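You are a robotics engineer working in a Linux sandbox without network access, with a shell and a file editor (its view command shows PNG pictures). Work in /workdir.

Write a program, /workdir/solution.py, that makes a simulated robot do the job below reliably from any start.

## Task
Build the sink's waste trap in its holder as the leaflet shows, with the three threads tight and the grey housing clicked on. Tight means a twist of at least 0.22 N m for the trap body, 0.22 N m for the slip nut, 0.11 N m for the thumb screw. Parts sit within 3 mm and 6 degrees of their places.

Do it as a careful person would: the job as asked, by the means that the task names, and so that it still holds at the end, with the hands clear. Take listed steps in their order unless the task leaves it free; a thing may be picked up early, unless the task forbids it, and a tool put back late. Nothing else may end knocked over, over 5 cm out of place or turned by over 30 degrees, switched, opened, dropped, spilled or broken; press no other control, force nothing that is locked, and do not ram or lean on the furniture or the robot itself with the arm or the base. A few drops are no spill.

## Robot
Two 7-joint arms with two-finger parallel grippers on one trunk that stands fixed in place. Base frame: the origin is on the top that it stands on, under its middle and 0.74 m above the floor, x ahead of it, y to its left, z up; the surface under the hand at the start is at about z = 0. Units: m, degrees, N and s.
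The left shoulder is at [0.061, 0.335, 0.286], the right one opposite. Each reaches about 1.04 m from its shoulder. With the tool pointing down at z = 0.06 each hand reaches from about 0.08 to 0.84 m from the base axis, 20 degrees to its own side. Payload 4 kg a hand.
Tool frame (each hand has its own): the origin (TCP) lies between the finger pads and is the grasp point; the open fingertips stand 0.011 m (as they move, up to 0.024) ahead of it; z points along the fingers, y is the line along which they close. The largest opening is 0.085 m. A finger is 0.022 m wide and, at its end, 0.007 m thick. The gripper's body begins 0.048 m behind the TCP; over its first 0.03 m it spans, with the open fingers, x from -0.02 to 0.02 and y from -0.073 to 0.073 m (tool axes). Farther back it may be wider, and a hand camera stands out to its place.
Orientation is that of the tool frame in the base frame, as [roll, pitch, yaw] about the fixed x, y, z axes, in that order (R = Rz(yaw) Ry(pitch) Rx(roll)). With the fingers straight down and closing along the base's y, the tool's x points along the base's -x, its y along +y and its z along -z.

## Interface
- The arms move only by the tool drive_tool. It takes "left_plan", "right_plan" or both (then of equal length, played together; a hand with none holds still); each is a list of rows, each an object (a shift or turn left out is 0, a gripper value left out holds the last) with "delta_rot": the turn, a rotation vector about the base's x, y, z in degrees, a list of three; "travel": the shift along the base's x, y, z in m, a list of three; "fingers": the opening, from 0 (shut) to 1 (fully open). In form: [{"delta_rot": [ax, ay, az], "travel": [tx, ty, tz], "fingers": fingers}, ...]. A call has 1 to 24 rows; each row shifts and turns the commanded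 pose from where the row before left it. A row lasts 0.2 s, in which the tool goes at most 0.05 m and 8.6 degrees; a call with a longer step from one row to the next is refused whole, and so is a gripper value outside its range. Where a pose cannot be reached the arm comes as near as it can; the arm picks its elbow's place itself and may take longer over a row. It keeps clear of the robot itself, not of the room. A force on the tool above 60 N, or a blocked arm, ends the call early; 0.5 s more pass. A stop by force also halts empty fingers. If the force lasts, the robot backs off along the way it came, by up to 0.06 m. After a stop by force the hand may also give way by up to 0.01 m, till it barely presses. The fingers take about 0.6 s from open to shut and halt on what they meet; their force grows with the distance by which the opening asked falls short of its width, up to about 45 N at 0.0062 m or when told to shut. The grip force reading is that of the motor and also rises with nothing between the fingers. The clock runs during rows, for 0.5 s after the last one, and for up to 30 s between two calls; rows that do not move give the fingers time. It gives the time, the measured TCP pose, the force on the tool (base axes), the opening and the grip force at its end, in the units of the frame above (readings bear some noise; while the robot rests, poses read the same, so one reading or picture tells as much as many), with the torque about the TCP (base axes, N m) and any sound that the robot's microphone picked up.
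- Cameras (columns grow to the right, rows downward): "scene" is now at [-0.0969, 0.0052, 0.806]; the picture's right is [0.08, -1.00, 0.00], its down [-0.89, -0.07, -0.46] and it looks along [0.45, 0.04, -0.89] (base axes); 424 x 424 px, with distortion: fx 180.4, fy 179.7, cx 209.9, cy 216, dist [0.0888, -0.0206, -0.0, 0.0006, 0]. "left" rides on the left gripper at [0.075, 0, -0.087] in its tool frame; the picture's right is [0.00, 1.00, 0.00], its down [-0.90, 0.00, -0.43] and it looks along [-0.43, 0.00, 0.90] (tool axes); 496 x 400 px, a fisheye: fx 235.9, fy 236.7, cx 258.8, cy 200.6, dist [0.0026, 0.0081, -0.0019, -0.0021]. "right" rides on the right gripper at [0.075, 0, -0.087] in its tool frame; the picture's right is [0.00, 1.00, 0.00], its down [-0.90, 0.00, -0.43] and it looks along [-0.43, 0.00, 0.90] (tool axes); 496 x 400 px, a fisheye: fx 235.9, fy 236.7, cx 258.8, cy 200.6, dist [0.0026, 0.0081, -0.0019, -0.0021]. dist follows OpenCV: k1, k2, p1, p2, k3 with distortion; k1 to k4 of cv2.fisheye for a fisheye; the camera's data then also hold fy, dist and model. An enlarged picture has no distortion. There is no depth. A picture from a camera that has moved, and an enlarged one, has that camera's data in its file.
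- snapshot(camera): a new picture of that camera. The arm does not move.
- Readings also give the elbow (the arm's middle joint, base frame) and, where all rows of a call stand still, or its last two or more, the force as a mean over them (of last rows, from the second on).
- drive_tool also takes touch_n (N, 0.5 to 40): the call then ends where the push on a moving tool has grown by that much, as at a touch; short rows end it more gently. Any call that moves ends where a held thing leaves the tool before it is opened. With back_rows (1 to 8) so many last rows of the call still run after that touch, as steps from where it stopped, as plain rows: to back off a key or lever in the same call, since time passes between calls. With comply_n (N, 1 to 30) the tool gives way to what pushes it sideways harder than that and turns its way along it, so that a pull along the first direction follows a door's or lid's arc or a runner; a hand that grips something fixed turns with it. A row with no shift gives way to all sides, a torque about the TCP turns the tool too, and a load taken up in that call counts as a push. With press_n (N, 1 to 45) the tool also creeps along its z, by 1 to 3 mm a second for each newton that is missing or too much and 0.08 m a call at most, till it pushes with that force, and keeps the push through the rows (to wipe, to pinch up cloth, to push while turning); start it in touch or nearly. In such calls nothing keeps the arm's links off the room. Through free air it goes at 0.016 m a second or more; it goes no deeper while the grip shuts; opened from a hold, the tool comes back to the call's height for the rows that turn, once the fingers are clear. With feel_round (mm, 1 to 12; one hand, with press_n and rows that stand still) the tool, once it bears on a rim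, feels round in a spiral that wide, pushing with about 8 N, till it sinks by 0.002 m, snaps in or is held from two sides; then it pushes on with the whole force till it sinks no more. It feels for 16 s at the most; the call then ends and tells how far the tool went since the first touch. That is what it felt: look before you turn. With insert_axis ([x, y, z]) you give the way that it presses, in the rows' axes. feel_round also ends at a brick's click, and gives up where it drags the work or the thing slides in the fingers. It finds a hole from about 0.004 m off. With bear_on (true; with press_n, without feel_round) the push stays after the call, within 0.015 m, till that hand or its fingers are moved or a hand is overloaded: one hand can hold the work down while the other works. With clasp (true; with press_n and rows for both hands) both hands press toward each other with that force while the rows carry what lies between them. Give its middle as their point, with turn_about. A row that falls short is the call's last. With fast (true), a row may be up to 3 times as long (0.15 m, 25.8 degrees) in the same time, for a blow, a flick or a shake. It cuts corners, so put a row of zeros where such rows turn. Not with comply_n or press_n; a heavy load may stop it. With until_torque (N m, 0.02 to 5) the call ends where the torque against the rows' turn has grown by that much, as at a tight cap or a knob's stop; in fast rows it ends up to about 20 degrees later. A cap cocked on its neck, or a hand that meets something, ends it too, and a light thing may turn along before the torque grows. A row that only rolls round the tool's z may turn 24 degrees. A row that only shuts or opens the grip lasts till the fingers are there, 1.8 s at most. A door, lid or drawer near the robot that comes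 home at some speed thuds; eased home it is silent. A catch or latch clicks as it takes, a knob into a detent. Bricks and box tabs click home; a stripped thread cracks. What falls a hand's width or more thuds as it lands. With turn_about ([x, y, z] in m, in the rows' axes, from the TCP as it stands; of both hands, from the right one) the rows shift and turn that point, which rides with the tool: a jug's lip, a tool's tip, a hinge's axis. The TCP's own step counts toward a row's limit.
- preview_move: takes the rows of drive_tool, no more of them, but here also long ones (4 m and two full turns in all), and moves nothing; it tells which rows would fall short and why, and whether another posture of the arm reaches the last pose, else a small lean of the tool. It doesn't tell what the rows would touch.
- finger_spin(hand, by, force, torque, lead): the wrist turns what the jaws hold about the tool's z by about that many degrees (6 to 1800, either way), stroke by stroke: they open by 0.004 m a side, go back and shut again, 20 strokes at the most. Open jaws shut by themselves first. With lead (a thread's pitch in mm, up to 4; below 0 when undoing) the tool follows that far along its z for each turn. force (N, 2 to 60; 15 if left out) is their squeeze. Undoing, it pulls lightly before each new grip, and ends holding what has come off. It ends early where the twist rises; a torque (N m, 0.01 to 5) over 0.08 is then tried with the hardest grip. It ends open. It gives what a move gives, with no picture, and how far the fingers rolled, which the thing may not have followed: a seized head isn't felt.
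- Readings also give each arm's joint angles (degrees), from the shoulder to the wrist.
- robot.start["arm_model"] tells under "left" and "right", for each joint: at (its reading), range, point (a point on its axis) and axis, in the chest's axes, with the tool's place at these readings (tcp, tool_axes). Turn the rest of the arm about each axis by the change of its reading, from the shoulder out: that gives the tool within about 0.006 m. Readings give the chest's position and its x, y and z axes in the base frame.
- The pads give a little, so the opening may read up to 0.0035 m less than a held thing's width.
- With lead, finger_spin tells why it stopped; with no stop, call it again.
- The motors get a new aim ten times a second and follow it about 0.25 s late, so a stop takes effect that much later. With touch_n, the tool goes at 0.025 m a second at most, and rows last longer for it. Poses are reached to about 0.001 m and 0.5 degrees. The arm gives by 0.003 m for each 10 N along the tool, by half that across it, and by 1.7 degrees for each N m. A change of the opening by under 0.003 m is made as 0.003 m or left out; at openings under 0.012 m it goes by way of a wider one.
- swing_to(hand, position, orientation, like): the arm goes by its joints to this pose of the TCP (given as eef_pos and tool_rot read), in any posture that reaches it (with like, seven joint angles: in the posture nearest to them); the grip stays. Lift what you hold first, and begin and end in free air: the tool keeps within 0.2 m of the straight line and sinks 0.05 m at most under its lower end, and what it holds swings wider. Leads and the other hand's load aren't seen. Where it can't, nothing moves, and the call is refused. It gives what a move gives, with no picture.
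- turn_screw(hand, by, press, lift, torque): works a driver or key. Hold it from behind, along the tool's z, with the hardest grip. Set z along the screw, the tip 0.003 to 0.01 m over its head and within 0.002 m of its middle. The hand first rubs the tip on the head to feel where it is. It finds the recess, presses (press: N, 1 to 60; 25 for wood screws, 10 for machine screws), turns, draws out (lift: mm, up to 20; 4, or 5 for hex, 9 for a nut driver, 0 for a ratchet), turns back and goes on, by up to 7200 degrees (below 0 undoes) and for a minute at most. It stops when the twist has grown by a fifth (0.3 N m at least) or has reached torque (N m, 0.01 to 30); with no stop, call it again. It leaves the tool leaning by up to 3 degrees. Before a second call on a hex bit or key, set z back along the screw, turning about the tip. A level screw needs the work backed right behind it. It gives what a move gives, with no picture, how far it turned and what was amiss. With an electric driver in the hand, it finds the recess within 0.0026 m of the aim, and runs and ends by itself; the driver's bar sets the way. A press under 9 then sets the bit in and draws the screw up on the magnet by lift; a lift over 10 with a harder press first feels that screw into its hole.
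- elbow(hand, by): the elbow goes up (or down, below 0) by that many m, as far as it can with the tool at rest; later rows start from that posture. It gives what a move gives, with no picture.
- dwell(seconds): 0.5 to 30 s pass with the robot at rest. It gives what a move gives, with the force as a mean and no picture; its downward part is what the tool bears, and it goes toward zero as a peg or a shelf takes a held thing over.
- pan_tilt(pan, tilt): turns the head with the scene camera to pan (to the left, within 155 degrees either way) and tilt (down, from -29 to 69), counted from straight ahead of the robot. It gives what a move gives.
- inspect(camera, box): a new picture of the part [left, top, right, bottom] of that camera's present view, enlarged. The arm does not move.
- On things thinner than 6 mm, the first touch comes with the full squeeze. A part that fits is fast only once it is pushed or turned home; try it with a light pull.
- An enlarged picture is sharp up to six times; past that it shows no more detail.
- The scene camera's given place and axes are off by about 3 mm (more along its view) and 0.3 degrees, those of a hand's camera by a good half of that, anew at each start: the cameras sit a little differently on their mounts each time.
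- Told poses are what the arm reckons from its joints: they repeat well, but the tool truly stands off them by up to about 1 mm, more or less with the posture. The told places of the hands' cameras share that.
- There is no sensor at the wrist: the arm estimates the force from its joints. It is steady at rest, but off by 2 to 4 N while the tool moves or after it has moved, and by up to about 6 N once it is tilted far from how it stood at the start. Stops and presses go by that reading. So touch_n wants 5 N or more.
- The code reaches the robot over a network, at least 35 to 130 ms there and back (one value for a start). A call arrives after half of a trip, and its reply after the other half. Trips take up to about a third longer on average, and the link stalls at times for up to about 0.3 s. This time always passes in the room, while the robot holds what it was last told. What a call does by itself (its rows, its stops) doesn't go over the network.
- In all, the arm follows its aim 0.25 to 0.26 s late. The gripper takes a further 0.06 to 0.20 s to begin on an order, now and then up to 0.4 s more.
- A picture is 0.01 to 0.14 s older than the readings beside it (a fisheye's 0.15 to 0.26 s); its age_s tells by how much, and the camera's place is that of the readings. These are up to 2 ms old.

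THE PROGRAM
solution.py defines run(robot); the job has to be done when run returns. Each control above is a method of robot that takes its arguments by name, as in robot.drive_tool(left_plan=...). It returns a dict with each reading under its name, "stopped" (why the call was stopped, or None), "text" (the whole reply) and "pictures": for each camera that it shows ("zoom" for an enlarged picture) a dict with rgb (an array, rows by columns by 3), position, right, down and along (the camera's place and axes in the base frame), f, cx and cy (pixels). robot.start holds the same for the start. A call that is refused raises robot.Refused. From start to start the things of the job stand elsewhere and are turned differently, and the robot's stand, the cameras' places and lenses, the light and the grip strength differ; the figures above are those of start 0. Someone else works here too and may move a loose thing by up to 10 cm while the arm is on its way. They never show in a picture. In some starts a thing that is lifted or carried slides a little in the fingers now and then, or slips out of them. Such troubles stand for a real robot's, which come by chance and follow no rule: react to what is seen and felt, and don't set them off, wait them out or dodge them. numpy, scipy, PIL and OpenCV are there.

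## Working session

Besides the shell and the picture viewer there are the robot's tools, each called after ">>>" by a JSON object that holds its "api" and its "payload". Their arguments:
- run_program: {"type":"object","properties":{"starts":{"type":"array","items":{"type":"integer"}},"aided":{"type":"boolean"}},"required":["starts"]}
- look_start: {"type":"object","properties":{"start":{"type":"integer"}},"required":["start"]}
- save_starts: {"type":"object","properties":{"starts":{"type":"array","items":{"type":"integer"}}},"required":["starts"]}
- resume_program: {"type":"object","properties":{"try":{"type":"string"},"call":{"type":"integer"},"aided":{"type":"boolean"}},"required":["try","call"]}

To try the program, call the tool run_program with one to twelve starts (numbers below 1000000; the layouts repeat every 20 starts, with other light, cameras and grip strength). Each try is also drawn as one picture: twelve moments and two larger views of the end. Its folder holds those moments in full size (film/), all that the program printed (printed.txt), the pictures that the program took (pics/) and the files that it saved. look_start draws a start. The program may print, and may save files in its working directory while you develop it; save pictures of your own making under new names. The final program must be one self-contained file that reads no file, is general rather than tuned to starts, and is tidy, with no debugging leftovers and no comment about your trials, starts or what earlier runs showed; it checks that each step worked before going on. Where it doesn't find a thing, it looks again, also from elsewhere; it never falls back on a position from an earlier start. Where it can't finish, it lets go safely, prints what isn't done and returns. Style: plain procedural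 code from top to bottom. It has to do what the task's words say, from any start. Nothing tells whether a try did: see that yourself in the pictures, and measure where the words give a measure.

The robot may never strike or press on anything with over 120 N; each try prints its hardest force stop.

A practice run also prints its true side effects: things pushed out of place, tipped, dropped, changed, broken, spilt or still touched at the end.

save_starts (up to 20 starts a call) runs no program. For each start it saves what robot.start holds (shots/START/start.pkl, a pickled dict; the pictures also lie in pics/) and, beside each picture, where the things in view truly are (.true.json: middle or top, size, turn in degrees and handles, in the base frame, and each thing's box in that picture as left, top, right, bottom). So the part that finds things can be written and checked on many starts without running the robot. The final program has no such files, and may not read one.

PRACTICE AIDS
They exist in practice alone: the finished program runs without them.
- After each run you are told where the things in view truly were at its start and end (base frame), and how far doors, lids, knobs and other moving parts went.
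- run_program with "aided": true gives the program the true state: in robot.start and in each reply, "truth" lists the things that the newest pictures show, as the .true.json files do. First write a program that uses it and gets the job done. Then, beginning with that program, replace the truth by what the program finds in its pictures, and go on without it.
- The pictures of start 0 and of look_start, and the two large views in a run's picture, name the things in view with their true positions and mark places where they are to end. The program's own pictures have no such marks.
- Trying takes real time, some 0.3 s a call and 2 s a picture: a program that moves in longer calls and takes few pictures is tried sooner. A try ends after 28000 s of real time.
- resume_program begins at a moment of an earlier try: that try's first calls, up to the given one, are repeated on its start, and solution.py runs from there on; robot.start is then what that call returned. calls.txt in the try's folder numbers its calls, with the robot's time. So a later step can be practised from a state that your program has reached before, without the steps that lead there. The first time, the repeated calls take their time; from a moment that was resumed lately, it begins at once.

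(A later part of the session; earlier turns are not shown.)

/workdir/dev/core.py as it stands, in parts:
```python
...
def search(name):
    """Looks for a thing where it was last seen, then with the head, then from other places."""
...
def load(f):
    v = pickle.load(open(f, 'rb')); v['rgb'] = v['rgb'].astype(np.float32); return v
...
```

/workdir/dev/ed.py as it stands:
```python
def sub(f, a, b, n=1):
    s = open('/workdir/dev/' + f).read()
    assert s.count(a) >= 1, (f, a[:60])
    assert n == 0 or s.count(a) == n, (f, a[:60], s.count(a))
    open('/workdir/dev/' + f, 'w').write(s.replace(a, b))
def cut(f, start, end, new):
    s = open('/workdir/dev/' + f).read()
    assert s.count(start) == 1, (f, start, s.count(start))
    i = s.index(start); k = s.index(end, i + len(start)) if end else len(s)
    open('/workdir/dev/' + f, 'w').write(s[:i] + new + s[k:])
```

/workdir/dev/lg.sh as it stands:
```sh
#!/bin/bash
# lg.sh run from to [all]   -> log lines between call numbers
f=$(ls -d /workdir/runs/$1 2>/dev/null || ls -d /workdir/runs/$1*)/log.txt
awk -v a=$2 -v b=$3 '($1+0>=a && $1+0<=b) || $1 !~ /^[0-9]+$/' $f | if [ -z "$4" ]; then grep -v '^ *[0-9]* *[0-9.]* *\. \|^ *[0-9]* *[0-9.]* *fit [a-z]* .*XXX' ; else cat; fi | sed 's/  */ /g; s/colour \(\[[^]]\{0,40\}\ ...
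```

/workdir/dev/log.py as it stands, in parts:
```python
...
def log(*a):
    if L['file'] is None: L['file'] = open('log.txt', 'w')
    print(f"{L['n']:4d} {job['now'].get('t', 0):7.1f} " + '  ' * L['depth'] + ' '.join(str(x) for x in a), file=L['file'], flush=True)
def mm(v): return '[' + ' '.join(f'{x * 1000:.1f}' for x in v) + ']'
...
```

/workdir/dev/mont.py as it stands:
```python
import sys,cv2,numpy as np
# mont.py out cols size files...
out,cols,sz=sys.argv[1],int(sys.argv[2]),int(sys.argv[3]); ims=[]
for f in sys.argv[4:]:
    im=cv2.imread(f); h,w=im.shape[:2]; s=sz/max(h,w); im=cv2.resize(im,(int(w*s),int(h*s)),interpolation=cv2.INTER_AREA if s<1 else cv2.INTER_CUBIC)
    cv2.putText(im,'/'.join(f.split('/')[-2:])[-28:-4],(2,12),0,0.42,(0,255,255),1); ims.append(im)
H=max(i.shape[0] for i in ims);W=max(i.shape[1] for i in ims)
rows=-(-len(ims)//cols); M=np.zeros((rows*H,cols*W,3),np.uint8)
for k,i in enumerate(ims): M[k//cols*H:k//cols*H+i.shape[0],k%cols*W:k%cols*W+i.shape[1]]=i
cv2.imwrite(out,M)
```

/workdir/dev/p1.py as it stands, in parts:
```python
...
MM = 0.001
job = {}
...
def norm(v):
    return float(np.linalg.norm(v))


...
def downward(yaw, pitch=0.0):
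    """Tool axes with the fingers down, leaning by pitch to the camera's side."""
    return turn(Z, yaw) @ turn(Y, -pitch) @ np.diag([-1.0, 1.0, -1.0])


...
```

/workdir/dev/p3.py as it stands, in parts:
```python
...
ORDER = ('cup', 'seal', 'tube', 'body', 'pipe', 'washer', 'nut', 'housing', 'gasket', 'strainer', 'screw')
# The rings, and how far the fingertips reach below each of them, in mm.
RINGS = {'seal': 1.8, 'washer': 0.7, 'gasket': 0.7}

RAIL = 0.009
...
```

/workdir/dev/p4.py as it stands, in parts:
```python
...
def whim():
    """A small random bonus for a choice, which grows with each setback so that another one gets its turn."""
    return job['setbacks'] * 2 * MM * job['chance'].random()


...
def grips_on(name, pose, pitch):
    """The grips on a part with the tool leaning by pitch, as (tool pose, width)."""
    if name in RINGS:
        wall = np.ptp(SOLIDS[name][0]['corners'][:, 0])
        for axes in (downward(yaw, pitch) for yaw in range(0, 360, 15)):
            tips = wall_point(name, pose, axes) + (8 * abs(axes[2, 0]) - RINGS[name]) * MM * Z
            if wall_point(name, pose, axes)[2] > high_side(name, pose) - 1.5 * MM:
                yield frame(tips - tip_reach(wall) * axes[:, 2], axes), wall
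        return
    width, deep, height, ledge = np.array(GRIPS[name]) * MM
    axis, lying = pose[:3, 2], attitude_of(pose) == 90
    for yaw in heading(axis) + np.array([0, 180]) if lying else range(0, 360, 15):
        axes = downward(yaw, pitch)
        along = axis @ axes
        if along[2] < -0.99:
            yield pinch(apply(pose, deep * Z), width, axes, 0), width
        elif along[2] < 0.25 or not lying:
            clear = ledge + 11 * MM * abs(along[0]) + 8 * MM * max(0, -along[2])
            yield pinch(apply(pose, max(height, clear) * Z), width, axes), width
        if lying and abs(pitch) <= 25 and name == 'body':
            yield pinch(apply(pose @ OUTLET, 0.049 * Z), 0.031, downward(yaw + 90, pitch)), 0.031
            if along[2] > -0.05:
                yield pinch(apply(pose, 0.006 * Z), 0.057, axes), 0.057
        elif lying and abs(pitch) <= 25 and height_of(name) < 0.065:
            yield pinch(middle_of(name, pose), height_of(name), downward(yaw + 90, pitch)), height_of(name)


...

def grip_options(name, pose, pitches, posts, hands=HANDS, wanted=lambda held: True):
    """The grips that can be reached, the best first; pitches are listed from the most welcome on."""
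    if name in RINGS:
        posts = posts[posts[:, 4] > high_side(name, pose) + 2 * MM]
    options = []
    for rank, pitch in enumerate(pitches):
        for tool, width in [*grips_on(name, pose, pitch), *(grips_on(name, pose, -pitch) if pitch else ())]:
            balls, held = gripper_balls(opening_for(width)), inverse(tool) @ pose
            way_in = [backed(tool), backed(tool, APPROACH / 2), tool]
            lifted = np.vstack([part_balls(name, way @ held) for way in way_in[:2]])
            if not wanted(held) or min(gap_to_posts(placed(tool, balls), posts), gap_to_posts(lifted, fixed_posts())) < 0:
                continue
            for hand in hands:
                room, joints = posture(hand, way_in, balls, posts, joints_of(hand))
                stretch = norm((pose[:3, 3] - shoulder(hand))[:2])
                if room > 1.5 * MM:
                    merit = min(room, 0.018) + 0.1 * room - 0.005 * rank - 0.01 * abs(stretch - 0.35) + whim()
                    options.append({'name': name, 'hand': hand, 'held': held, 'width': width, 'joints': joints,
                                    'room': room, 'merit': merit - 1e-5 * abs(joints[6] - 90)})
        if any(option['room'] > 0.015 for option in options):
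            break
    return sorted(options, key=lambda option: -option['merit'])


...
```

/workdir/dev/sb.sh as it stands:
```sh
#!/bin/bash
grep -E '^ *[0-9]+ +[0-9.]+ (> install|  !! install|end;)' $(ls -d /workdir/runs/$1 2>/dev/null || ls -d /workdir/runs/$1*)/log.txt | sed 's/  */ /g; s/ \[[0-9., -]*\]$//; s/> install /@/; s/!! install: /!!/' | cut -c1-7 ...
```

```bash
cd /workdir/dev; for s in 3 6 7 9 10 11; do echo -n "$s: "; ./sb.sh 044_start$s; done; for s in 3 9 10; do n=$(grep -m1 '!! pick_up: the fingers did not get hold of the seal' /workdir/runs/044_start$s/log.txt | awk '{print $1}'); W=170 ./lg.sh 044_start$s $((n-6)) $n all | grep -v '!!\|^ *[0-9]* [0-9.]* [<>]'; W=170 ./lg.sh 044_start$s $n $((n+25)) | grep -m1 'fit seal'; done
```

```text
3: 55@cup;83@seal;93 !!the fingers did not get hold of the seal;95@seal;135@tube;164@body;236@pipe;268@washer;298@nut;357@housing;394@gasket;424@strainer;459@screw;584 !!the screw is not tight yet;586@screw;618 end; real 1343 cpu 109;
6: 56@cup;88@seal;117@tube;146@body;256@pipe;282@washer;308@nut;354@housing;392@gasket;422@strainer;434 !!the fingers did not get hold of the strainer;436@strainer;453 !!there is no clear way for the arm;455@strainer;486@screw;581 end; real 1176 cpu 121;
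7: 57@cup;86@seal;113@tube;143@body;217@pipe;251@washer;275@nut;331@housing;370@gasket;398@strainer;430@screw;520 end; real 1151 cpu 111;
9: 54@cup;87@seal;97 !!the fingers did not get hold of the seal;99@seal;141@tube;164@body;261@pipe;291@washer;320@nut;365@housing;407@gasket;435@strainer;460@screw;465 !!the screw is not where it was seen;467@screw;577 !!the screw is not where it seemed to be;579@screw;849 !!the screw is not where it seemed to be;851@screw;994 !!the screw is nowhere to be seen;994@screw;1098 !!the screw is not where it seemed to be;1100@screw;1313 !!the screw is not where it seemed to be;1315@screw;1581 !!the screw is nowhere to be seen;1581@screw;1716 end; real 2397 cpu 549;
10: 54@cup;89@seal;104 !!the fingers did not get hold of the seal;106@seal;141@tube;165@body;236@pipe;266@washer;294@nut;305 !!the arm was stopped: stopped (left hand): the held thing;307@nut;364@housing;403@gasket;433@strainer;460@screw;563 !!the screw could not be taken from above;565@screw;669 !!the screw could not be taken from above;671@screw;685 !!the screw could not be lifted;687@screw;807 end; real 1298 cpu 134;
11: 54@cup;114@seal;143@tube;175@body;224@pipe;254@washer;283@nut;333@housing;372@gasket;401@strainer;433@screw;549 end; real 1140 cpu 106;
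 87 193.9 . drive_ r 3r -> [231.7 132.5 106.5] F[ 1.5 -0.2 1.8] w14.1 j7 94
 88 193.9 . inspec - {'camera': 'right', 'box': [178, 133, 278, 234]}
 88 193.9 fit seal q=0.84 [224.1 106.7 9.0] tilt 0.0 yaw 0 | TRUE [225.0 107.0 11.0] tilt 0 yaw -90.0 z [9.0 13.0] err [-0.9 -0.3 -0.0]
 89 197.8 . drive_ r 15r {'touch_n': 10} -> [232.3 132.6 35.6] F[1.1 2.7 2.4] w14.1 j7 94
 90 199.2 . drive_ r 4r -> [230.6 133.0 36.1] F[1.8 2.7 2.8] w14.1 j7 94
 91 200.5 . drive_ r 4r -> [230.8 132.3 34.8] F[1.5 2.9 3.6] w14.1 j7 94
 92 201.5 . drive_ r 2r {'touch_n': 7} -> [230.9 132.8 32.8] F[-0.2 2.7 5.8] w14.4 j7 93
 93 202.6 . drive_ r 1r f=0.0 -> [230.9 132.4 30.9] F[0.6 2.5 3.3] w0.0 j7 93
 105 228.7 fit seal q=0.89 [226.4 109.4 9.0] tilt 0.0 yaw 0 | TRUE [226.0 109.0 11.0] tilt 0 yaw -88.0 z [9.0 13.0] err [0.4 0.4 -0.0]
 91 208.0 . drive_ r 3r -> [222.7 126.1 106.1] F[ 4. -0.2 0.3] w14.9 j7 93
 92 208.0 . inspec - {'camera': 'right', 'box': [179, 134, 280, 234]}
 92 208.0 fit seal q=0.84 [216.9 101.3 9.0] tilt 0.0 yaw 0 | TRUE [217.0 101.0 11.0] tilt 0 yaw -83.0 z [9.0 13.0] err [-0.1 0.3 -0.0]
 93 211.8 . drive_ r 14r {'touch_n': 10} -> [224.4 127.2 36.4] F[ 3.9 0.1 -0.2] w14.9 j7 93
 94 213.1 . drive_ r 4r -> [224.4 127.1 35.7] F[ 2.9 -0.2 -0.2] w14.9 j7 93
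 95 214.5 . drive_ r 4r -> [223.5 127.2 35.2] F[ 4. -0.2 -0.7] w14.9 j7 93
 96 215.4 . drive_ r 2r {'touch_n': 7} -> [223.3 127.8 33.0] F[ 2.7 -0.2 3.6] w14.9 j7 93
 97 216.4 . drive_ r 1r f=0.0 -> [224.1 126.7 31.0] F[1.7 0.1 0.6] w0.0 j7 93
 109 242.2 fit seal q=0.88 [223.2 105.7 9.0] tilt 0.0 yaw 0 | TRUE [223.0 105.0 11.0] tilt 0 yaw -69.0 z [9.0 13.0] err [0.2 0.7 -0.0]
 98 222.3 . drive_ r 4r -> [169.4 90.1 35.7] F[ 0.2 -1. 0.5] w14.4 j7 88
 99 223.6 . drive_ r 4r -> [169.6 91.0 36.0] F[0.5 0.2 0.5] w14.4 j7 87
 100 225.0 . drive_ r 4r -> [170.4 90.2 34.9] F[-0.1 0.4 1. ] w14.4 j7 87
 101 226.4 . drive_ r 4r -> [169.3 91.1 36.0] F[0. 0.5 1.2] w14.4 j7 87
 102 227.7 . drive_ r 4r -> [170.6 89.9 34.9] F[0.9 0. 1.2] w14.4 j7 88
 103 228.7 . drive_ r 2r {'touch_n': 7} -> [169.8 91.1 33.2] F[1.3 0. 5.6] w14.8 j7 87
 104 229.7 . drive_ r 1r f=0.0 -> [169.9 90.9 30.8] F[ 1.1 -0.6 1.5] w0.0 j7 87
 116 255.8 fit seal q=0.89 [181.0 67.0 9.0] tilt 0.0 yaw 0 | TRUE [182.0 67.0 11.0] tilt 0 yaw -47.0 z [9.0 13.0] err [-1.0 -0.0 -0.0]
```

```bash
cd /workdir; python - <<'E'
import json,glob
f=glob.glob('shots/3/**/*scene*.true.json',recursive=True)+glob.glob('shots/103/**/*scene*.true.json',recursive=True)
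print(f)
d=json.load(open(f[0]))
for t in (d if isinstance(d,list) else d.get('things',d)):
    if t['name'] in('seal rest','cup seal','screw block'): print(t)
E
cat > solution.py <<'E'
import numpy as np, cv2
def run(robot):
    ims=[]
    def pic():
        r=robot.inspect(camera='right',box=[170,165,330,325])
        ims.append(np.asarray(r['pictures']['zoom']['rgb'])[:,:,::-1])
        print([ (t['centre'],t['tilt'],t['yaw']) for t in r.get('truth',[]) if t['name'] in('cup seal','seal rest')])
    pic()
    r=robot.drive_tool(right_plan=[{'fingers':0.0}]); print(r['right_eef_pos'],r['right_gripper_width'],r['right_wrist_force'])
    pic()
    cv2.imwrite('two.png',np.hstack(ims))
E
sed -n 90,96p runs/044_start3/calls.txt | cut -c1-150
```

```text
['shots/3/pics/000_scene.true.json']
{'name': 'cup seal', 'centre': [0.225, 0.107, 0.011], 'size': [0.056, 0.056, 0.004], 'yaw': -90.0, 'tilt': 0, 'foot_top_z': [0.009, 0.013], 'box': [190, 227, 203, 239]}
{'name': 'screw block', 'centre': [0.288, 0.265, 0.011], 'size': [0.036, 0.036, 0.022], 'yaw': -90.0, 'tilt': 0, 'foot_top_z': [0.0, 0.022], 'box': [159, 211, 170, 221]}
{'name': 'seal rest', 'centre': [0.31, 0.107, 0.005], 'size': [0.022, 0.235, 0.009], 'yaw': -90.0, 'tilt': 0, 'foot_top_z': [0.0, 0.009], 'box': [193, 194, 205, 241]}
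90 199.2 s drive_tool
91 200.5 s drive_tool
92 201.5 s drive_tool
93 202.6 s drive_tool
94 203.6 s drive_tool
95 206.6 s drive_tool
96 210.5 s swing_to
```

>>> {"api": "resume_program", "payload": {"try": "runs/044_start3", "call": 92, "aided": true}}

```text
start 3: the program ran to its end; ended at 203 s after 3 calls; force stops 0; side effects: trap seal is still touched; picture: runs/045_start3/film.png
truly, at the start (base frame, m): trap cup middle [0.237, -0.078, 0.031], turned 62.0 degrees; cup seal middle [0.225, 0.107, 0.011], turned -90.0 degrees; dip tube middle [0.222, -0.235, 0.03], turned -8.0 degrees; inlet pipe middle [0.119, 0.221, 0.048], turned -156.0 degrees; pipe washer middle [0.31, 0.107, 0.012], turned -90.0 degrees; waste gasket middle [0.395, 0.108, 0.011], turned -90.0 degrees; waste strainer middle [0.195, 0.321, 0.006], turned -61.0 degrees; trap body middle [0.349, -0.217, 0.025], turned -106.0 degrees; slip nut middle [0.597, 0.273, 0.012], turned -34.0 degrees; waste housing middle [0.404, 0.262, 0.023], turned -142.0 degrees; thumb screw middle [0.386, 0.023, 0.01], turned -122.0 degrees; trap leaflet middle [0.595, 0.004, 0.133], turned -90.0 degrees; screw block middle [0.288, 0.265, 0.011], turned -90.0 degrees; seal rest middle [0.31, 0.107, 0.005], turned -90.0 degrees; soap grate middle [0.378, -0.355, 0.007], turned -86.0 degrees; short flask middle [0.438, -0.435, 0.04], turned -90.0 degrees
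truly, at the end (base frame, m): trap cup middle [0.348, -0.05, 0.043], turned 27.0 degrees; cup seal middle [0.226, 0.111, 0.015], turned -88.0 degrees; dip tube middle [0.222, -0.235, 0.03], turned -8.0 degrees; inlet pipe middle [0.119, 0.221, 0.048], turned -156.0 degrees; pipe washer middle [0.31, 0.108, 0.012], turned -90.0 degrees; waste gasket middle [0.395, 0.11, 0.011], turned -90.0 degrees; waste strainer middle [0.195, 0.321, 0.006], turned -61.0 degrees; trap body middle [0.349, -0.217, 0.025], turned -106.0 degrees; slip nut middle [0.597, 0.273, 0.012], turned -34.0 degrees; waste housing middle [0.404, 0.262, 0.023], turned -142.0 degrees; thumb screw middle [0.386, 0.023, 0.01], turned -122.0 degrees; seal rest middle [0.31, 0.107, 0.005], turned -90.0 degrees; screw block middle [0.288, 0.265, 0.011], turned -90.0 degrees; bamboo tray middle [0.308, 0.75, 0.018], turned -90.0 degrees; trap leaflet middle [0.595, 0.004, 0.133], turned -90.0 degrees
[([0.225, 0.107, 0.011], 1, -90.0), ([0.31, 0.107, 0.005], 1, -90.0)]
[0.2309, 0.1325, 0.0308] 0.0 [0.5, 2.5, 3.2]
[([0.226, 0.111, 0.015], 26, -88.0), ([0.31, 0.107, 0.005], 0, -90.0)]
```

View /workdir/runs/045_start3/two.png

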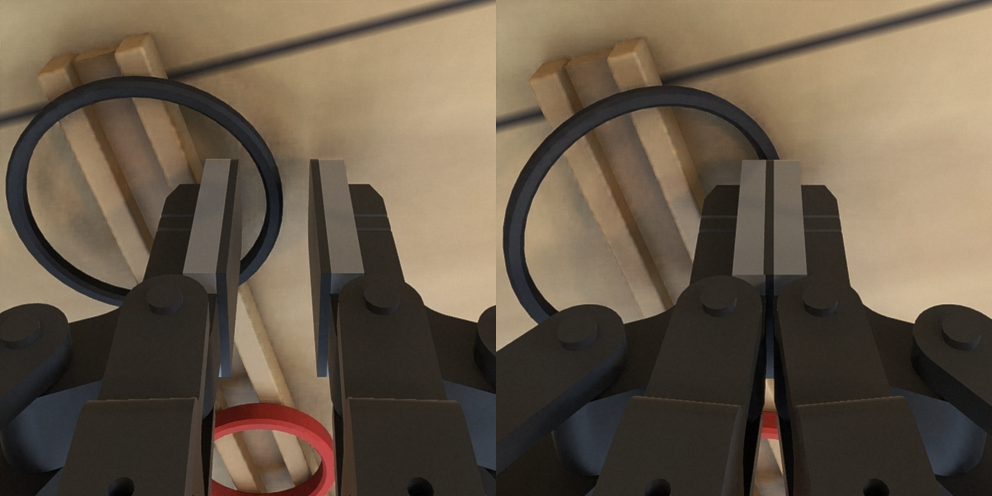

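```bash
cd /workdir/dev; python - <<'E'
from ed import *
sub('p4.py',"(8 * abs(axes[2, 0]) - RINGS[name]) * MM * Z","(8 * MM * abs(axes[2, 0]) - 0.7 * MM) * Z")
sub('p3.py',"# The rings, and how far the fingertips reach below each of them, in mm.\nRINGS = {'seal': 1.8, 'washer': 0.7, 'gasket': 0.7}\n","RINGS = ('seal', 'washer', 'gasket')\n")
sub('p4.py',"""def grip_options(name""","""def over_rail(tool):
    \"\"\"Whether a ring is pinched where the rail backs it, so that it cannot be squeezed out downward.\"\"\"
    return bool((np.linalg.norm(job['rail'][:, :2] - tool[:2, 3], axis=1) < 9 * MM).any())


def grip_options(name""")
sub('p4.py',"""                    merit = min(room, 0.018) + 0.1 * room - 0.005 * rank - 0.01 * abs(stretch - 0.35) + whim()
                    options.append({'name': name, 'hand': hand, 'held': held, 'width': width, 'joints': joints,
                                    'room': room, 'merit': merit - 1e-5 * abs(joints[6] - 90)})
""","""                    merit = min(room, 0.018) + 0.1 * room + 0.008 * (name in RINGS and over_rail(tool)) + whim()
                    merit -= 0.005 * rank + 0.01 * abs(stretch - 0.35) + 1e-5 * abs(joints[6] - 90)
                    options.append({'name': name, 'hand': hand, 'held': held, 'width': width, 'joints': joints,
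                                    'room': room, 'merit': merit})
""")
E
W=170 ./lg.sh 044_start9 460 600 | grep -v '> look_down\|missing\|< look' | head -70
```

```text
 460 1075.0 fit strainer q=0.80 [348.5 -49.2 212.9] tilt 0.0 yaw 0 | TRUE [348.0 -50.0 219.0] tilt 0 yaw -166.0 z [213.0 225.0] err [0.5 0.8 -0.1]
 460 1075.0 > install screw
 460 1075.0 > regrip screw
 460 1075.0 > pick_up screw left lean 90 w 41.0 room 24.2
 464 1083.5 > look_at left screw
 465 1083.5 fit screw q=0.46 [251.7 47.2 10.1] tilt 90.0 yaw -78 | TRUE [256.0 27.0 10.0] tilt 90 yaw 102.0 z [0.0 20.0] err [0.1 0.2 0.1]
 465 1083.5 !! look_at: the screw is not where it was seen 
 465 1083.5 !! pick_up: the screw is not where it was seen 
 465 1083.5 !! regrip: the screw is not where it was seen 
 465 1083.5 !! install: the screw is not where it was seen 
 465 1083.5 > withdraw 
 467 1087.7 > install screw
 467 1087.7 > look_where_left screw
 472 1092.1 found screw [225.7 6.3 10.1] tilt 90.0 yaw 18
 475 1098.3 > look_at left screw
 476 1098.3 fit screw q=0.42 [253.0 47.6 10.1] tilt 90.0 yaw -80 | TRUE [256.0 27.0 10.0] tilt 90 yaw 102.0 z [0.0 20.0] err [0.7 0.5 0.1]
 476 1098.3 !! look_at: the screw is not where it was seen 
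 481 1104.4 > survey 
 516 1182.2 found screw [44.0 -282.6 10.1] tilt 90.0 yaw -175
 519 1195.4 > look_at right screw
 520 1195.4 fit screw q=0.17 [38.3 -271.1 10.1] tilt 90.0 yaw -77 | TRUE [256.0 27.0 10.0] tilt 90 yaw 102.0 z [0.0 20.0] err [-213.2 -318.1 0.1]
 520 1195.4 !! look_at: the screw is not where it was seen 
 528 1214.5 > survey 
 563 1290.8 found screw [41.6 -391.2 10.1] tilt 90.0 yaw -162
 566 1310.0 > look_at right screw
 567 1310.0 fit screw q=0.16 [25.1 -384.5 10.1] tilt 90.0 yaw -3 | TRUE [256.0 27.0 10.0] tilt 90 yaw 102.0 z [0.0 20.0] err [-210.4 -412.4 0.1]
 567 1310.0 !! look_at: the screw is not where it was seen 
 573 1327.8 found screw [294.4 21.8 10.1] tilt 90.0 yaw -173
 576 1333.5 > look_at left screw
 577 1333.5 fit screw q=0.34 [252.5 47.7 10.1] tilt 90.0 yaw -77 | TRUE [256.0 27.0 10.0] tilt 90 yaw 102.0 z [0.0 20.0] err [1.1 0.7 0.1]
 577 1333.5 !! look_at: the screw is not where it was seen 
 577 1333.5 !! install: the screw is not where it seemed to be 
 577 1333.5 > withdraw 
 579 1338.2 > install screw
 579 1338.2 > look_where_left screw
 583 1342.2 > survey 
```

```bash
cd /workdir/dev; cat > q1.py <<'E'
import re,glob,sys,collections
import numpy as np
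R=collections.defaultdict(lambda:([],[]))
for f in sorted(glob.glob('/workdir/runs/0[3-9][0-9]_*/log.txt')):
    if int(f.split('/')[3][:3])<41: continue
    ctx=''
    for l in open(f):
        m=re.search(r'> (look_at|look_in_trap|calibrate)',l)
        if m: ctx=m.group(1)
        m=re.search(r'(fit|held) (\w+) q=([\d.]+) \[(.*?)\] tilt ([\d.]+).*err \[(.*?)\]',l)
        if m:
            e=np.array(m.group(6).split(),float); e=np.linalg.norm(e)
            if m.group(2)=='body': e-=17
            k=(m.group(2),'held' if m.group(1)=='held' else ctx[5:])
            R[k][int(e>4)].append(float(m.group(3)))
for k in sorted(R):
    g,b=R[k]; print(k,len(g),'right low',sorted(g)[:5],'med',np.median(g) if g else None,'| wrong high',sorted(b)[::-1][:5])
E
python q1.py; python mont.py /tmp/m.png 3 400 /workdir/runs/044_start9/v0465_screw.jpg /workdir/runs/044_start9/v0476_screw.jpg /workdir/runs/044_start9/v0577_screw.jpg
```

```text
('block', 'at') 11 right low [0.61, 0.66, 0.67, 0.7, 0.73] med 0.76 | wrong high []
('body', 'at') 50 right low [0.52, 0.52, 0.52, 0.52, 0.53] med 0.66 | wrong high []
('body', 'held') 46 right low [0.47, 0.48, 0.52, 0.54, 0.55] med 0.685 | wrong high []
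('body', 'in_trap') 42 right low [0.56, 0.58, 0.58, 0.58, 0.59] med 0.67 | wrong high []
('cup', 'at') 20 right low [0.69, 0.7, 0.7, 0.72, 0.74] med 0.75 | wrong high []
('cup', 'held') 40 right low [0.64, 0.65, 0.66, 0.66, 0.66] med 0.71 | wrong high []
('cup', 'in_trap') 20 right low [0.72, 0.73, 0.74, 0.74, 0.74] med 0.76 | wrong high []
('gasket', 'at') 11 right low [0.83, 0.87, 0.87, 0.88, 0.88] med 0.88 | wrong high []
('gasket', 'held') 23 right low [0.42, 0.45, 0.46, 0.46, 0.48] med 0.75 | wrong high []
('gasket', 'in_trap') 11 right low [0.83, 0.84, 0.84, 0.84, 0.85] med 0.85 | wrong high [0.85]
('housing', 'at') 13 right low [0.78, 0.8, 0.8, 0.81, 0.81] med 0.82 | wrong high []
('housing', 'held') 28 right low [0.74, 0.74, 0.74, 0.75, 0.75] med 0.78 | wrong high []
('housing', 'in_trap') 50 right low [0.78, 0.78, 0.78, 0.78, 0.78] med 0.81 | wrong high []
('nut', 'at') 15 right low [0.68, 0.7, 0.72, 0.73, 0.73] med 0.75 | wrong high []
('nut', 'held') 26 right low [0.67, 0.67, 0.73, 0.74, 0.74] med 0.75 | wrong high []
('nut', 'in_trap') 46 right low [0.31, 0.34, 0.35, 0.36, 0.36] med 0.565 | wrong high []
('pipe', 'at') 20 right low [0.73, 0.75, 0.75, 0.75, 0.77] med 0.845 | wrong high []
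('pipe', 'held') 31 right low [0.72, 0.73, 0.76, 0.78, 0.79] med 0.83 | wrong high []
('pipe', 'in_trap') 14 right low [0.73, 0.77, 0.78, 0.79, 0.79] med 0.815 | wrong high []
('screw', 'at') 65 right low [0.34, 0.34, 0.37, 0.37, 0.38] med 0.66 | wrong high [0.77, 0.36, 0.32, 0.32, 0.32]
('screw', 'held') 37 right low [0.61, 0.67, 0.68, 0.7, 0.71] med 0.8 | wrong high []
('screw', 'in_trap') 23 right low [0.77, 0.77, 0.78, 0.79, 0.81] med 0.82 | wrong high [0.29, 0.28, 0.28, 0.28, 0.27]
('seal', 'at') 32 right low [0.78, 0.8, 0.81, 0.81, 0.82] med 0.85 | wrong high []
('seal', 'held') 30 right low [0.53, 0.54, 0.58, 0.6, 0.61] med 0.765 | wrong high []
('seal', 'in_trap') 15 right low [0.84, 0.84, 0.84, 0.84, 0.85] med 0.86 | wrong high [0.89]
('strainer', 'at') 12 right low [0.79, 0.79, 0.8, 0.81, 0.82] med 0.83 | wrong high []
('strainer', 'held') 18 right low [0.79, 0.81, 0.83, 0.83, 0.84] med 0.85 | wrong high []
('strainer', 'in_trap') 9 right low [0.8, 0.83, 0.84, 0.84, 0.84] med 0.84 | wrong high [0.55]
('tube', 'at') 14 right low [0.71, 0.76, 0.76, 0.78, 0.78] med 0.8 | wrong high []
('tube', 'held') 28 right low [0.68, 0.7, 0.73, 0.73, 0.73] med 0.75 | wrong high []
('tube', 'in_trap') 14 right low [0.71, 0.75, 0.76, 0.76, 0.76] med 0.8 | wrong high []
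('washer', 'at') 18 right low [0.46, 0.57, 0.85, 0.87, 0.88] med 0.88 | wrong high [0.72, 0.66, 0.49, 0.47, 0.38]
('washer', 'held') 45 right low [0.35, 0.4, 0.43, 0.43, 0.44] med 0.66 | wrong high [0.7, 0.37]
('washer', 'in_trap') 19 right low [0.78, 0.79, 0.8, 0.84, 0.84] med 0.86 | wrong high []
```

View /tmp/m.png

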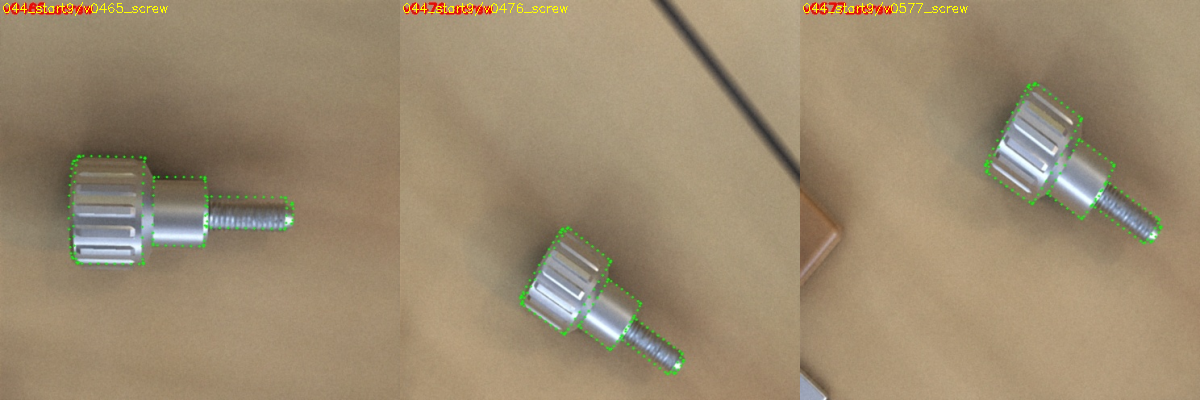

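```bash
cd /workdir/runs; grep -H 'fit screw' 04[1-4]*/log.txt | sed 's/\/log.txt: */ /; s/  */ /g; s/| TRUE.*err//' | awk '{printf "%s %s %s t%s %s %s %s\n",$1,$2,$6,$11,$14,$15,$16}' | awk '{k=$1; if(k!=p) printf "\n%s: ",k; p=k; gsub(/[\[\]]/,""); e=sqrt($5*$5+$6*$6+$7*$7); printf "%s:%s/%s%s ",$2,substr($3,4),int(substr($4,2)),(e>4?"X":"")}'
```

```text
041_start4: 437:.64/90 457:.77/0X 462:.24/0X 477:.26/90X 482:.25/0X 498:.22/90X 503:.25/0X 518:.19/90X 523:.24/0X 539:.29/90X 544:.24/0X 559:.36/90X 564:.28/0X 579:.32/90X 584:.25/0X 600:.17/75X 
041_start5: 488:.78/90 502:.27/0X 520:.59/90 524:.70/90 544:.63/90 548:.67/90 568:.71/0 573:.28/0X 611:.28/90X 616:.28/0X 636:.26/90X 641:.25/0X 660:.29/90X 665:.25/0X 684:.32/90X 689:.27/0X 708:.27/90X 713:.29/0X 732:.24/180X 
041_start6: 487:.76/90 
041_start8: 518:.62/90 536:.63/90 540:.66/90 562:.77/0 566:.73/0 587:.83/0 605:.81/0 634:.81/0 
044_start10: 465:.63/90 479:.66/90 483:.66/90 496:.63/90 500:.64/90 519:.65/90 523:.65/90 540:.65/90 544:.66/90 563:.65/90 569:.66/90 585:.65/90 589:.66/90 604:.65/90 608:.66/90 625:.64/90 629:.74/90 650:.73/90 654:.62/90 669:.63/90 675:.72/90 694:.65/75 698:.64/75 724:.70/0 732:.75/0 755:.81/0 774:.79/0 801:.84/0 
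044_start11: 437:.67/90 458:.63/90 462:.74/90 484:.76/0 488:.79/0 508:.87/0 527:.83/0 543:.78/0 
044_start3: 466:.65/90 487:.81/0 497:.79/0 516:.82/0 534:.81/0 580:.84/0 598:.82/0 612:.82/0 
044_start6: 492:.80/90 509:.85/0 519:.81/0 536:.83/0 553:.85/0 575:.83/0 
044_start7: 435:.76/90 454:.77/0 462:.81/0 481:.85/0 495:.81/0 515:.77/0 
044_start9: 465:.46/90 476:.42/90 520:.17/90X 567:.16/90X 577:.34/90 645:.32/90X 713:.20/90X 781:.26/90X 849:.22/90X 919:.28/90X 1001:.37/90 1009:.40/90 1052:.22/180X 1098:.15/90X 1110:.37/90 1177:.26/75X 1245:.26/90X 1313:.29/75X 1365:.31/90X 1433:.22/75X 1505:.22/90X 1589:.34/90 1597:.38/90 1603:.45/90 1622:.55/90 1631:.78/90 1647:.76/0 1652:.76/0 1669:.85/0 1685:.82/0 1710:.77/0 
```

```bash
cd /workdir/dev; W=170 ./lg.sh 044_start10 460 808 | grep -v '> look_down\|missing\|< look\|> look_at\|let_go' | cut -c1-165 | head -90
```

```text
 460 1060.9 fit strainer q=0.87 [347.2 -49.6 212.1] tilt 0.0 yaw 0 | TRUE [348.0 -50.0 219.0] tilt 0 yaw -20.0 z [213.0 225.0] err [-0.8 0.4 -0.8]
 460 1060.9 > install screw
 460 1060.9 > regrip screw
 460 1060.9 > pick_up screw left lean 90 w 41.0 room 25.0
 465 1070.4 fit screw q=0.63 [413.0 203.1 10.1] tilt 90.0 yaw 34 | TRUE [430.0 214.0 10.0] tilt 90 yaw -146.0 z [0.0 20.0] err [-0.0 0.5 0.1]
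 471 1080.6 > put_down left
 474 1084.1 held screw q=0.73 [388.8 189.8 49.6] tilt 92.4 yaw -175 moved [-0.8 -0.1 -0.7] | TRUE [410.0 189.0 50.0] tilt 90 yaw 122.0 z [40.0 61.0] err [-0.7 1.2 -1
 479 1092.5 fit screw q=0.66 [390.4 191.1 10.1] tilt 90.0 yaw -91 | TRUE [411.0 191.0 10.0] tilt 90 yaw 90.0 z [-2.0 22.0] err [-0.1 -0.3 0.1]
 479 1092.5 > regrip screw
 479 1092.5 > pick_up screw left lean 90 w 41.0 room 25.0
 483 1096.2 fit screw q=0.66 [390.5 191.4 10.1] tilt 90.0 yaw -91 | TRUE [411.0 191.0 10.0] tilt 90 yaw 90.0 z [-2.0 22.0] err [-0.0 0.0 0.1]
 488 1105.1 > put_down left
 491 1107.3 held screw q=0.72 [388.2 191.3 48.8] tilt 91.8 yaw -172 moved [-0.9 1.4 -1.2] | TRUE [409.0 190.0 50.0] tilt 90 yaw 91.0 z [38.0 62.0] err [-0.3 1.6 -1.9
 496 1115.5 fit screw q=0.63 [390.4 188.8 10.1] tilt 90.0 yaw -91 | TRUE [411.0 188.0 10.0] tilt 90 yaw 90.0 z [-2.0 22.0] err [-0.1 0.5 0.1]
 496 1115.5 > regrip screw
 496 1115.5 > pick_up screw left lean 90 w 41.0 room 25.0
 500 1119.3 fit screw q=0.64 [390.5 188.7 10.1] tilt 90.0 yaw -91 | TRUE [411.0 188.0 10.0] tilt 90 yaw 90.0 z [-2.0 22.0] err [-0.0 0.4 0.1]
 507 1131.1 > put_down left
 510 1133.3 held screw q=0.70 [389.1 191.9 49.8] tilt 93.3 yaw -176 moved [-0.8 1.7 -0.5] | TRUE [410.0 190.0 50.0] tilt 91 yaw 81.0 z [38.0 62.0] err [-0.4 1.8 -1.4
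 519 1147.6 fit screw q=0.65 [390.3 188.5 10.1] tilt 90.0 yaw 89 | TRUE [411.0 188.0 10.0] tilt 90 yaw 90.0 z [0.0 21.0] err [-0.2 0.1 0.1]
 519 1147.6 > regrip screw
 519 1147.6 > pick_up screw left lean 90 w 41.0 room 25.0
 523 1151.4 fit screw q=0.65 [390.1 188.2 10.1] tilt 90.0 yaw 89 | TRUE [411.0 188.0 10.0] tilt 90 yaw 90.0 z [0.0 21.0] err [-0.4 -0.1 0.1]
 531 1164.4 > put_down left
 534 1166.7 held screw q=0.73 [389.2 191.2 49.5] tilt 92.5 yaw 177 moved [-0.3 1.3 -0.5] | TRUE [410.0 190.0 50.0] tilt 90 yaw 90.0 z [40.0 61.0] err [-0.3 1.4 -1.4]
 540 1176.3 fit screw q=0.65 [389.6 193.6 10.1] tilt 90.0 yaw 89 | TRUE [411.0 193.0 10.0] tilt 90 yaw 89.0 z [-4.0 24.0] err [-0.9 0.2 0.1]
 540 1176.3 > regrip screw
 540 1176.3 > pick_up screw left lean 90 w 41.0 room 25.0
 544 1180.1 fit screw q=0.66 [389.7 193.6 10.1] tilt 90.0 yaw 89 | TRUE [411.0 193.0 10.0] tilt 90 yaw 89.0 z [-4.0 24.0] err [-0.8 0.2 0.1]
 551 1191.6 > put_down left
 554 1193.8 held screw q=0.71 [390.1 191.4 48.9] tilt 92.7 yaw 178 moved [0.4 1.3 -1.0] | TRUE [411.0 190.0 50.0] tilt 89 yaw 91.0 z [36.0 64.0] err [-0.4 1.6 -2.1]
 563 1208.2 fit screw q=0.65 [390.5 188.0 10.1] tilt 90.0 yaw 89 | TRUE [412.0 188.0 10.0] tilt 90 yaw 89.0 z [-3.0 23.0] err [-1.0 -0.4 0.1]
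 563 1208.2 !! install: the screw could not be taken from above 
 563 1208.2 > withdraw 
 565 1212.4 > install screw
 565 1212.4 > regrip screw
 565 1212.4 > pick_up screw left lean 90 w 41.0 room 25.0
 569 1215.9 fit screw q=0.66 [390.4 188.1 10.1] tilt 90.0 yaw 89 | TRUE [412.0 188.0 10.0] tilt 90 yaw 89.0 z [-3.0 23.0] err [-1.1 -0.3 0.1]
 576 1227.5 > put_down left
 579 1229.7 held screw q=0.74 [388.0 191.5 49.1] tilt 91.1 yaw 171 moved [-1.5 1.1 -0.9] | TRUE [409.0 190.0 50.0] tilt 89 yaw 91.0 z [36.0 63.0] err [-0.5 1.6 -1.3]
 585 1239.6 fit screw q=0.65 [390.3 194.9 10.1] tilt 90.0 yaw 89 | TRUE [411.0 194.0 10.0] tilt 90 yaw 89.0 z [-4.0 24.0] err [-0.2 0.4 0.1]
 585 1239.6 > regrip screw
 585 1239.6 > pick_up screw left lean 90 w 41.0 room 25.0
 589 1243.3 fit screw q=0.66 [390.4 195.0 10.1] tilt 90.0 yaw 88 | TRUE [411.0 194.0 10.0] tilt 90 yaw 89.0 z [-4.0 24.0] err [-0.1 0.5 0.1]
 594 1252.2 > put_down left
 597 1254.5 held screw q=0.71 [388.6 191.4 49.6] tilt 92.1 yaw 178 moved [-0.8 0.8 -0.4] | TRUE [410.0 190.0 50.0] tilt 90 yaw 89.0 z [36.0 64.0] err [-0.9 1.3 -1.1]
 604 1265.6 fit screw q=0.65 [390.5 189.2 10.1] tilt 90.0 yaw -91 | TRUE [412.0 188.0 10.0] tilt 90 yaw 89.0 z [-4.0 24.0] err [-1.0 0.7 0.1]
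 604 1265.6 > regrip screw
 604 1265.6 > pick_up screw left lean 90 w 41.0 room 25.0
 608 1269.3 fit screw q=0.66 [390.4 189.1 10.1] tilt 90.0 yaw -91 | TRUE [412.0 188.0 10.0] tilt 90 yaw 89.0 z [-4.0 24.0] err [-1.1 0.7 0.1]
 613 1278.4 > put_down left
 616 1280.6 held screw q=0.72 [388.6 170.8 48.9] tilt 91.7 yaw 172 moved [-0.6 0.8 -0.9] | TRUE [410.0 169.0 50.0] tilt 90 yaw 90.0 z [36.0 64.0] err [-0.9 1.9 -1.7]
 625 1294.7 fit screw q=0.64 [390.0 169.4 10.1] tilt 90.0 yaw 89 | TRUE [411.0 169.0 10.0] tilt 90 yaw 89.0 z [-4.0 24.0] err [-0.5 -0.1 0.1]
 625 1294.7 > regrip screw
 625 1294.7 > pick_up screw left lean 90 w 20.2 room 25.0
 629 1302.9 fit screw q=0.74 [390.4 169.9 10.1] tilt 90.0 yaw 89 | TRUE [411.0 169.0 10.0] tilt 90 yaw 89.0 z [-4.0 24.0] err [-0.1 0.5 0.1]
 638 1316.9 > put_down left
 641 1319.2 held screw q=0.81 [388.8 190.2 49.2] tilt 89.6 yaw 39 moved [-0.3 -0.1 -0.9] | TRUE [410.0 189.0 50.0] tilt 90 yaw 89.0 z [36.0 64.0] err [-0.7 0.9 -0.6]
 650 1333.3 fit screw q=0.73 [389.1 190.9 10.1] tilt 90.0 yaw 89 | TRUE [410.0 190.0 10.0] tilt 90 yaw 89.0 z [-4.0 24.0] err [-0.4 0.6 0.1]
 650 1333.3 > regrip screw
 650 1333.3 > pick_up screw left lean 90 w 41.0 room 25.0
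 654 1341.5 fit screw q=0.62 [388.8 190.8 10.1] tilt 90.0 yaw 88 | TRUE [410.0 190.0 10.0] tilt 90 yaw 89.0 z [-4.0 24.0] err [-0.7 0.1 0.1]
 661 1353.0 > put_down left
 664 1355.2 held screw q=0.74 [388.4 171.2 48.8] tilt 91.9 yaw 169 moved [-1.1 1.4 -1.2] | TRUE [409.0 169.0 50.0] tilt 90 yaw 89.0 z [36.0 64.0] err [-0.1 2.2 -1.9]
 669 1363.5 fit screw q=0.63 [390.1 169.5 10.1] tilt 90.0 yaw 88 | TRUE [411.0 169.0 10.0] tilt 90 yaw 89.0 z [-4.0 24.0] err [-0.4 -0.1 0.1]
 669 1363.5 !! install: the screw could not be taken from above 
 669 1363.5 > withdraw 
 671 1367.8 > install screw
 671 1367.8 > regrip screw
 671 1367.8 > pick_up screw left lean 90 w 20.2 room 25.0
 675 1375.6 fit screw q=0.72 [390.0 169.9 10.1] tilt 90.0 yaw 89 | TRUE [411.0 169.0 10.0] tilt 90 yaw 89.0 z [-4.0 24.0] err [-0.5 0.4 0.1]
 685 1390.5 !! pick_up: the screw could not be lifted 
 685 1390.5 !! regrip: the screw could not be lifted 
 685 1390.5 !! install: the screw could not be lifted 
 685 1390.5 > withdraw 
 687 1394.4 > install screw
 687 1394.4 > look_where_left screw
 691 1404.4 found screw [338.4 170.4 10.1] tilt 90.0 yaw 1
 694 1410.5 fit screw q=0.65 [341.1 171.2 2.6] tilt 75.0 yaw -1 | TRUE [362.0 170.0 8.0] tilt 75 yaw 102.0 z [-11.0 27.0] err [-1.1 0.9 -0.1]
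 694 1410.5 > regrip screw
 694 1410.5 > pick_up screw left lean 50 w 20.2 room 19.4
 698 1416.4 fit screw q=0.64 [341.0 171.1 2.6] tilt 75.0 yaw -1 | TRUE [362.0 170.0 8.0] tilt 75 yaw 102.0 z [-11.0 27.0] err [-1.2 0.8 -0.1]
 708 1431.7 > put_down left
 712 1443.9 fit block q=0.83 [287.3 266.6 -0.0] tilt 0.0 yaw 0 | TRUE [288.0 265.0 11.0] tilt 0 yaw -90.0 z [0.0 22.0] err [-0.7 1.6 -0.0]
 713 1443.9 held screw q=0.76 [286.8 266.3 56.5] tilt 1.3 yaw -120 moved [-1.9 -0.9 0.5] | TRUE [288.0 266.0 77.0] tilt 0 yaw 10.0 z [57.0 98.0] err [-1.5 -0.1 -0.0]
 724 1466.1 fit screw q=0.70 [290.8 265.3 6.0] tilt 0.0 yaw -120 | TRUE [292.0 265.0 27.0] tilt 0 yaw 8.0 z [6.0 47.0] err [-1.2 0.3 -0.5]
 724 1466.1 > pick_up screw right lean 0 w 20.2 room 11.4
 732 1482.9 fit screw q=0.75 [291.1 264.6 6.0] tilt 0.0 yaw -120 | TRUE [292.0 265.0 27.0] tilt 0 yaw 8.0 z [6.0 47.0] err [-0.9 -0.4 -0.5]
 739 1494.4 > set_in screw right lean 0 w 20.2 room 11.4
 739 1494.4 > line_up screw right lean 0 w 20.2 room 11.4
```

```bash
cd /workdir/dev; W=200 ./lg.sh 044_start10 675 686 all; cat lib.py | head -50; cat s5.py | head -40
```

```text
 675 1375.6 . inspec - {'camera': 'left', 'box': [219, 166, 301, 249]}
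 675 1375.6 fit screw q=0.72 [390.0 169.9 10.1] tilt 90.0 yaw 89 | TRUE [411.0 169.0 10.0] tilt 90 yaw 89.0 z [-4.0 24.0] err [-0.5 0.4 0.1]
 675 1375.6 < look_at [390.0 169.9 10.1] tilt 90.0 yaw 89 
 676 1379.3 . drive_ l 14r {'touch_n': 10} -> [425.5 168.2 30.5] F[-1.5 0. -0.1] w37.6 j7 -21
 677 1380.7 . drive_ l 4r -> [424.5 169.3 30.6] F[-1.9 0.5 0. ] w38.0 j7 -21
 678 1382.0 . drive_ l 4r -> [425.3 168.9 30.8] F[-1.3 1.2 -0.2] w38.0 j7 -22
 679 1383.4 . drive_ l 4r -> [425.0 169.5 29.5] F[-1. 0. -0.7] w38.0 j7 -21
 680 1384.8 . drive_ l 4r -> [425.1 168.3 30.6] F[-0.1 1.1 -0.8] w38.0 j7 -22
 681 1386.1 . drive_ l 4r -> [425.1 169.4 29.6] F[-0.1 0.8 -0.8] w38.0 j7 -21
 682 1387.1 . drive_ l 2r {'touch_n': 7} -> [425.2 169.3 25.9] F[-0.6 0.3 -0.5] w38.0 j7 -21
 683 1388.0 . drive_ l 1r f=10.2 -> [425.1 169.3 25.8] F[-0.6 0.2 -0.5] w19.6 j7 -21
 684 1388.8 . drive_ l 1r -> [425.0 169.0 32.5] F[-0.6 0.2 -2.8] w19.6 j7 -21
 685 1390.5 . drive_ l 7r -> [424.8 169.1 85.6] F[-0.2 -1.1 -0.5] w9.5 j7 -21 STOP r7 the held thing left the tool; the commanded pose is now the measured one
 685 1390.5 !! pick_up: the screw could not be lifted 
 685 1390.5 !! regrip: the screw could not be lifted 
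 685 1390.5 !! install: the screw could not be lifted 
 685 1390.5 > withdraw 
 686 1391.2 . drive_ l 1r f=9.5 -> [424.8 169.1 85.3] F[-0.2 -1.1 -0.4] w9.5 j7 -21
import sys, glob, pickle, os, time
os.chdir('/tmp')
src = ''.join(open(f).read() for f in sorted(glob.glob('/workdir/dev/p[0-9].py')))
exec(compile(src, 'prog', 'exec'))
np.set_printoptions(precision=4, suppress=True, linewidth=200)
_l = open('/workdir/dev/log.py').read()
exec(_l[_l.index('TN = '):_l.index('L = {')]); L = {}
exec(_l[_l.index('def mm('):_l.index('def tr(')]); exec(_l[_l.index('def restore('):_l.index('_run = run')])
def rundir(k): return glob.glob(f'/workdir/runs/{k}*')[0]
def load_job(k, n=0):
    fs = sorted(glob.glob(rundir(k) + '/job_*.pkl')); f = [f for f in fs if int(os.path.basename(f)[4:8]) <= n] or fs[:1]
    return restore(f[-1])
def load_view(f):
    v = pickle.load(open(f, 'rb')); v['rgb'] = cv2.imdecode(v.pop('png'), 1)[:, :, ::-1].astype(np.float32)
    v['tones'] = tones(cv2.GaussianBlur(v['rgb'], (0, 0), 1.0)) - v['table']; return v
def overlay(view, items, scale=1):
    im = cv2.resize(np.ascontiguousarray(view['rgb'][:, :, ::-1]).astype(np.uint8), None, fx=scale, fy=scale, interpolation=cv2.INTER_CUBIC)
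    for name, pose, others, boxes in items:
        p, w = visible_edges(view, name, pose, others, boxes, 2 * MM)
        for u in (project(view, apply(pose, p)) + .5) * scale - .5: cv2.circle(im, tuple(int(round(x * 8)) for x in u), 6, (0, 255, 0), -1, cv2.LINE_AA, 3)
    return im
from s3 import *
def fresh(): job.update(poses={}, load={}, doubts=[], handled=set(), rail=np.zeros((0,5)))
if __name__ == '__main__':
  for s in map(int, sys.argv[1:]):
    t0 = time.time(); v, T = cached(s); P = true_poses(T); fresh(); identify(v); out = []
    for n in USUAL_MATCH:
        if n not in job['poses']: out.append(n + ' MISSING'); continue
        p = job['poses'][n]; sc = match(v, n, p, np.zeros((1, 3)), 1.0)[0] / USUAL_MATCH[n]
        if not right(n, p, P): out.append(f'{n} WRONG {sc:.2f} {middle_of(n,p).round(2)}')
        elif sc < .72: out.append(f'{n} {sc:.2f}')
    t1 = time.time(); C = clutter_in(v)
    for k, spot in enumerate([(0.14, 0.55), (0.2, 0.02)]):
        if missing():
            D = folder(s); vs = [load(f'{D}/hand{k}.pkl'), load(f'{D}/handz{k}.pkl')]; now = job['now']; job['now'] = vs[0]['now']; was = missing()
            hv = read_table(top_view(vs, np.array(spot) - .33, np.array(spot) + .33, 1.25 * MM)); identify(hv); job['now'] = now
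            out += [f'hand{k}: {n} {right(n, job["poses"][n], P)}' for n in was if n in job['poses']]; C = clutter_in(v)
    print(s, f'{t1-t0:.0f}s {time.time()-t1:.1f}s', len(C), '; '.join(out), flush=True)
    pickle.dump((job['poses'], C, job['rail']), open(f'/tmp/found{s}.pkl', 'wb'))
    im = overlay(v, [(n, p, (), ()) for n, p in job['poses'].items()])
    for x, y, r, _, h in C:
        c = cv2.applyColorMap(np.uint8([[min(255, h * 1600)]]), cv2.COLORMAP_JET)[0, 0].tolist()
        cv2.circle(im, project(v, np.array([x, y, 0])).round().astype(int).tolist(), int(r / v['cell'] * .55), c, -1)
    cv2.imwrite(f'/tmp/cl{s}.png', im[100:720, 100:1300])
```

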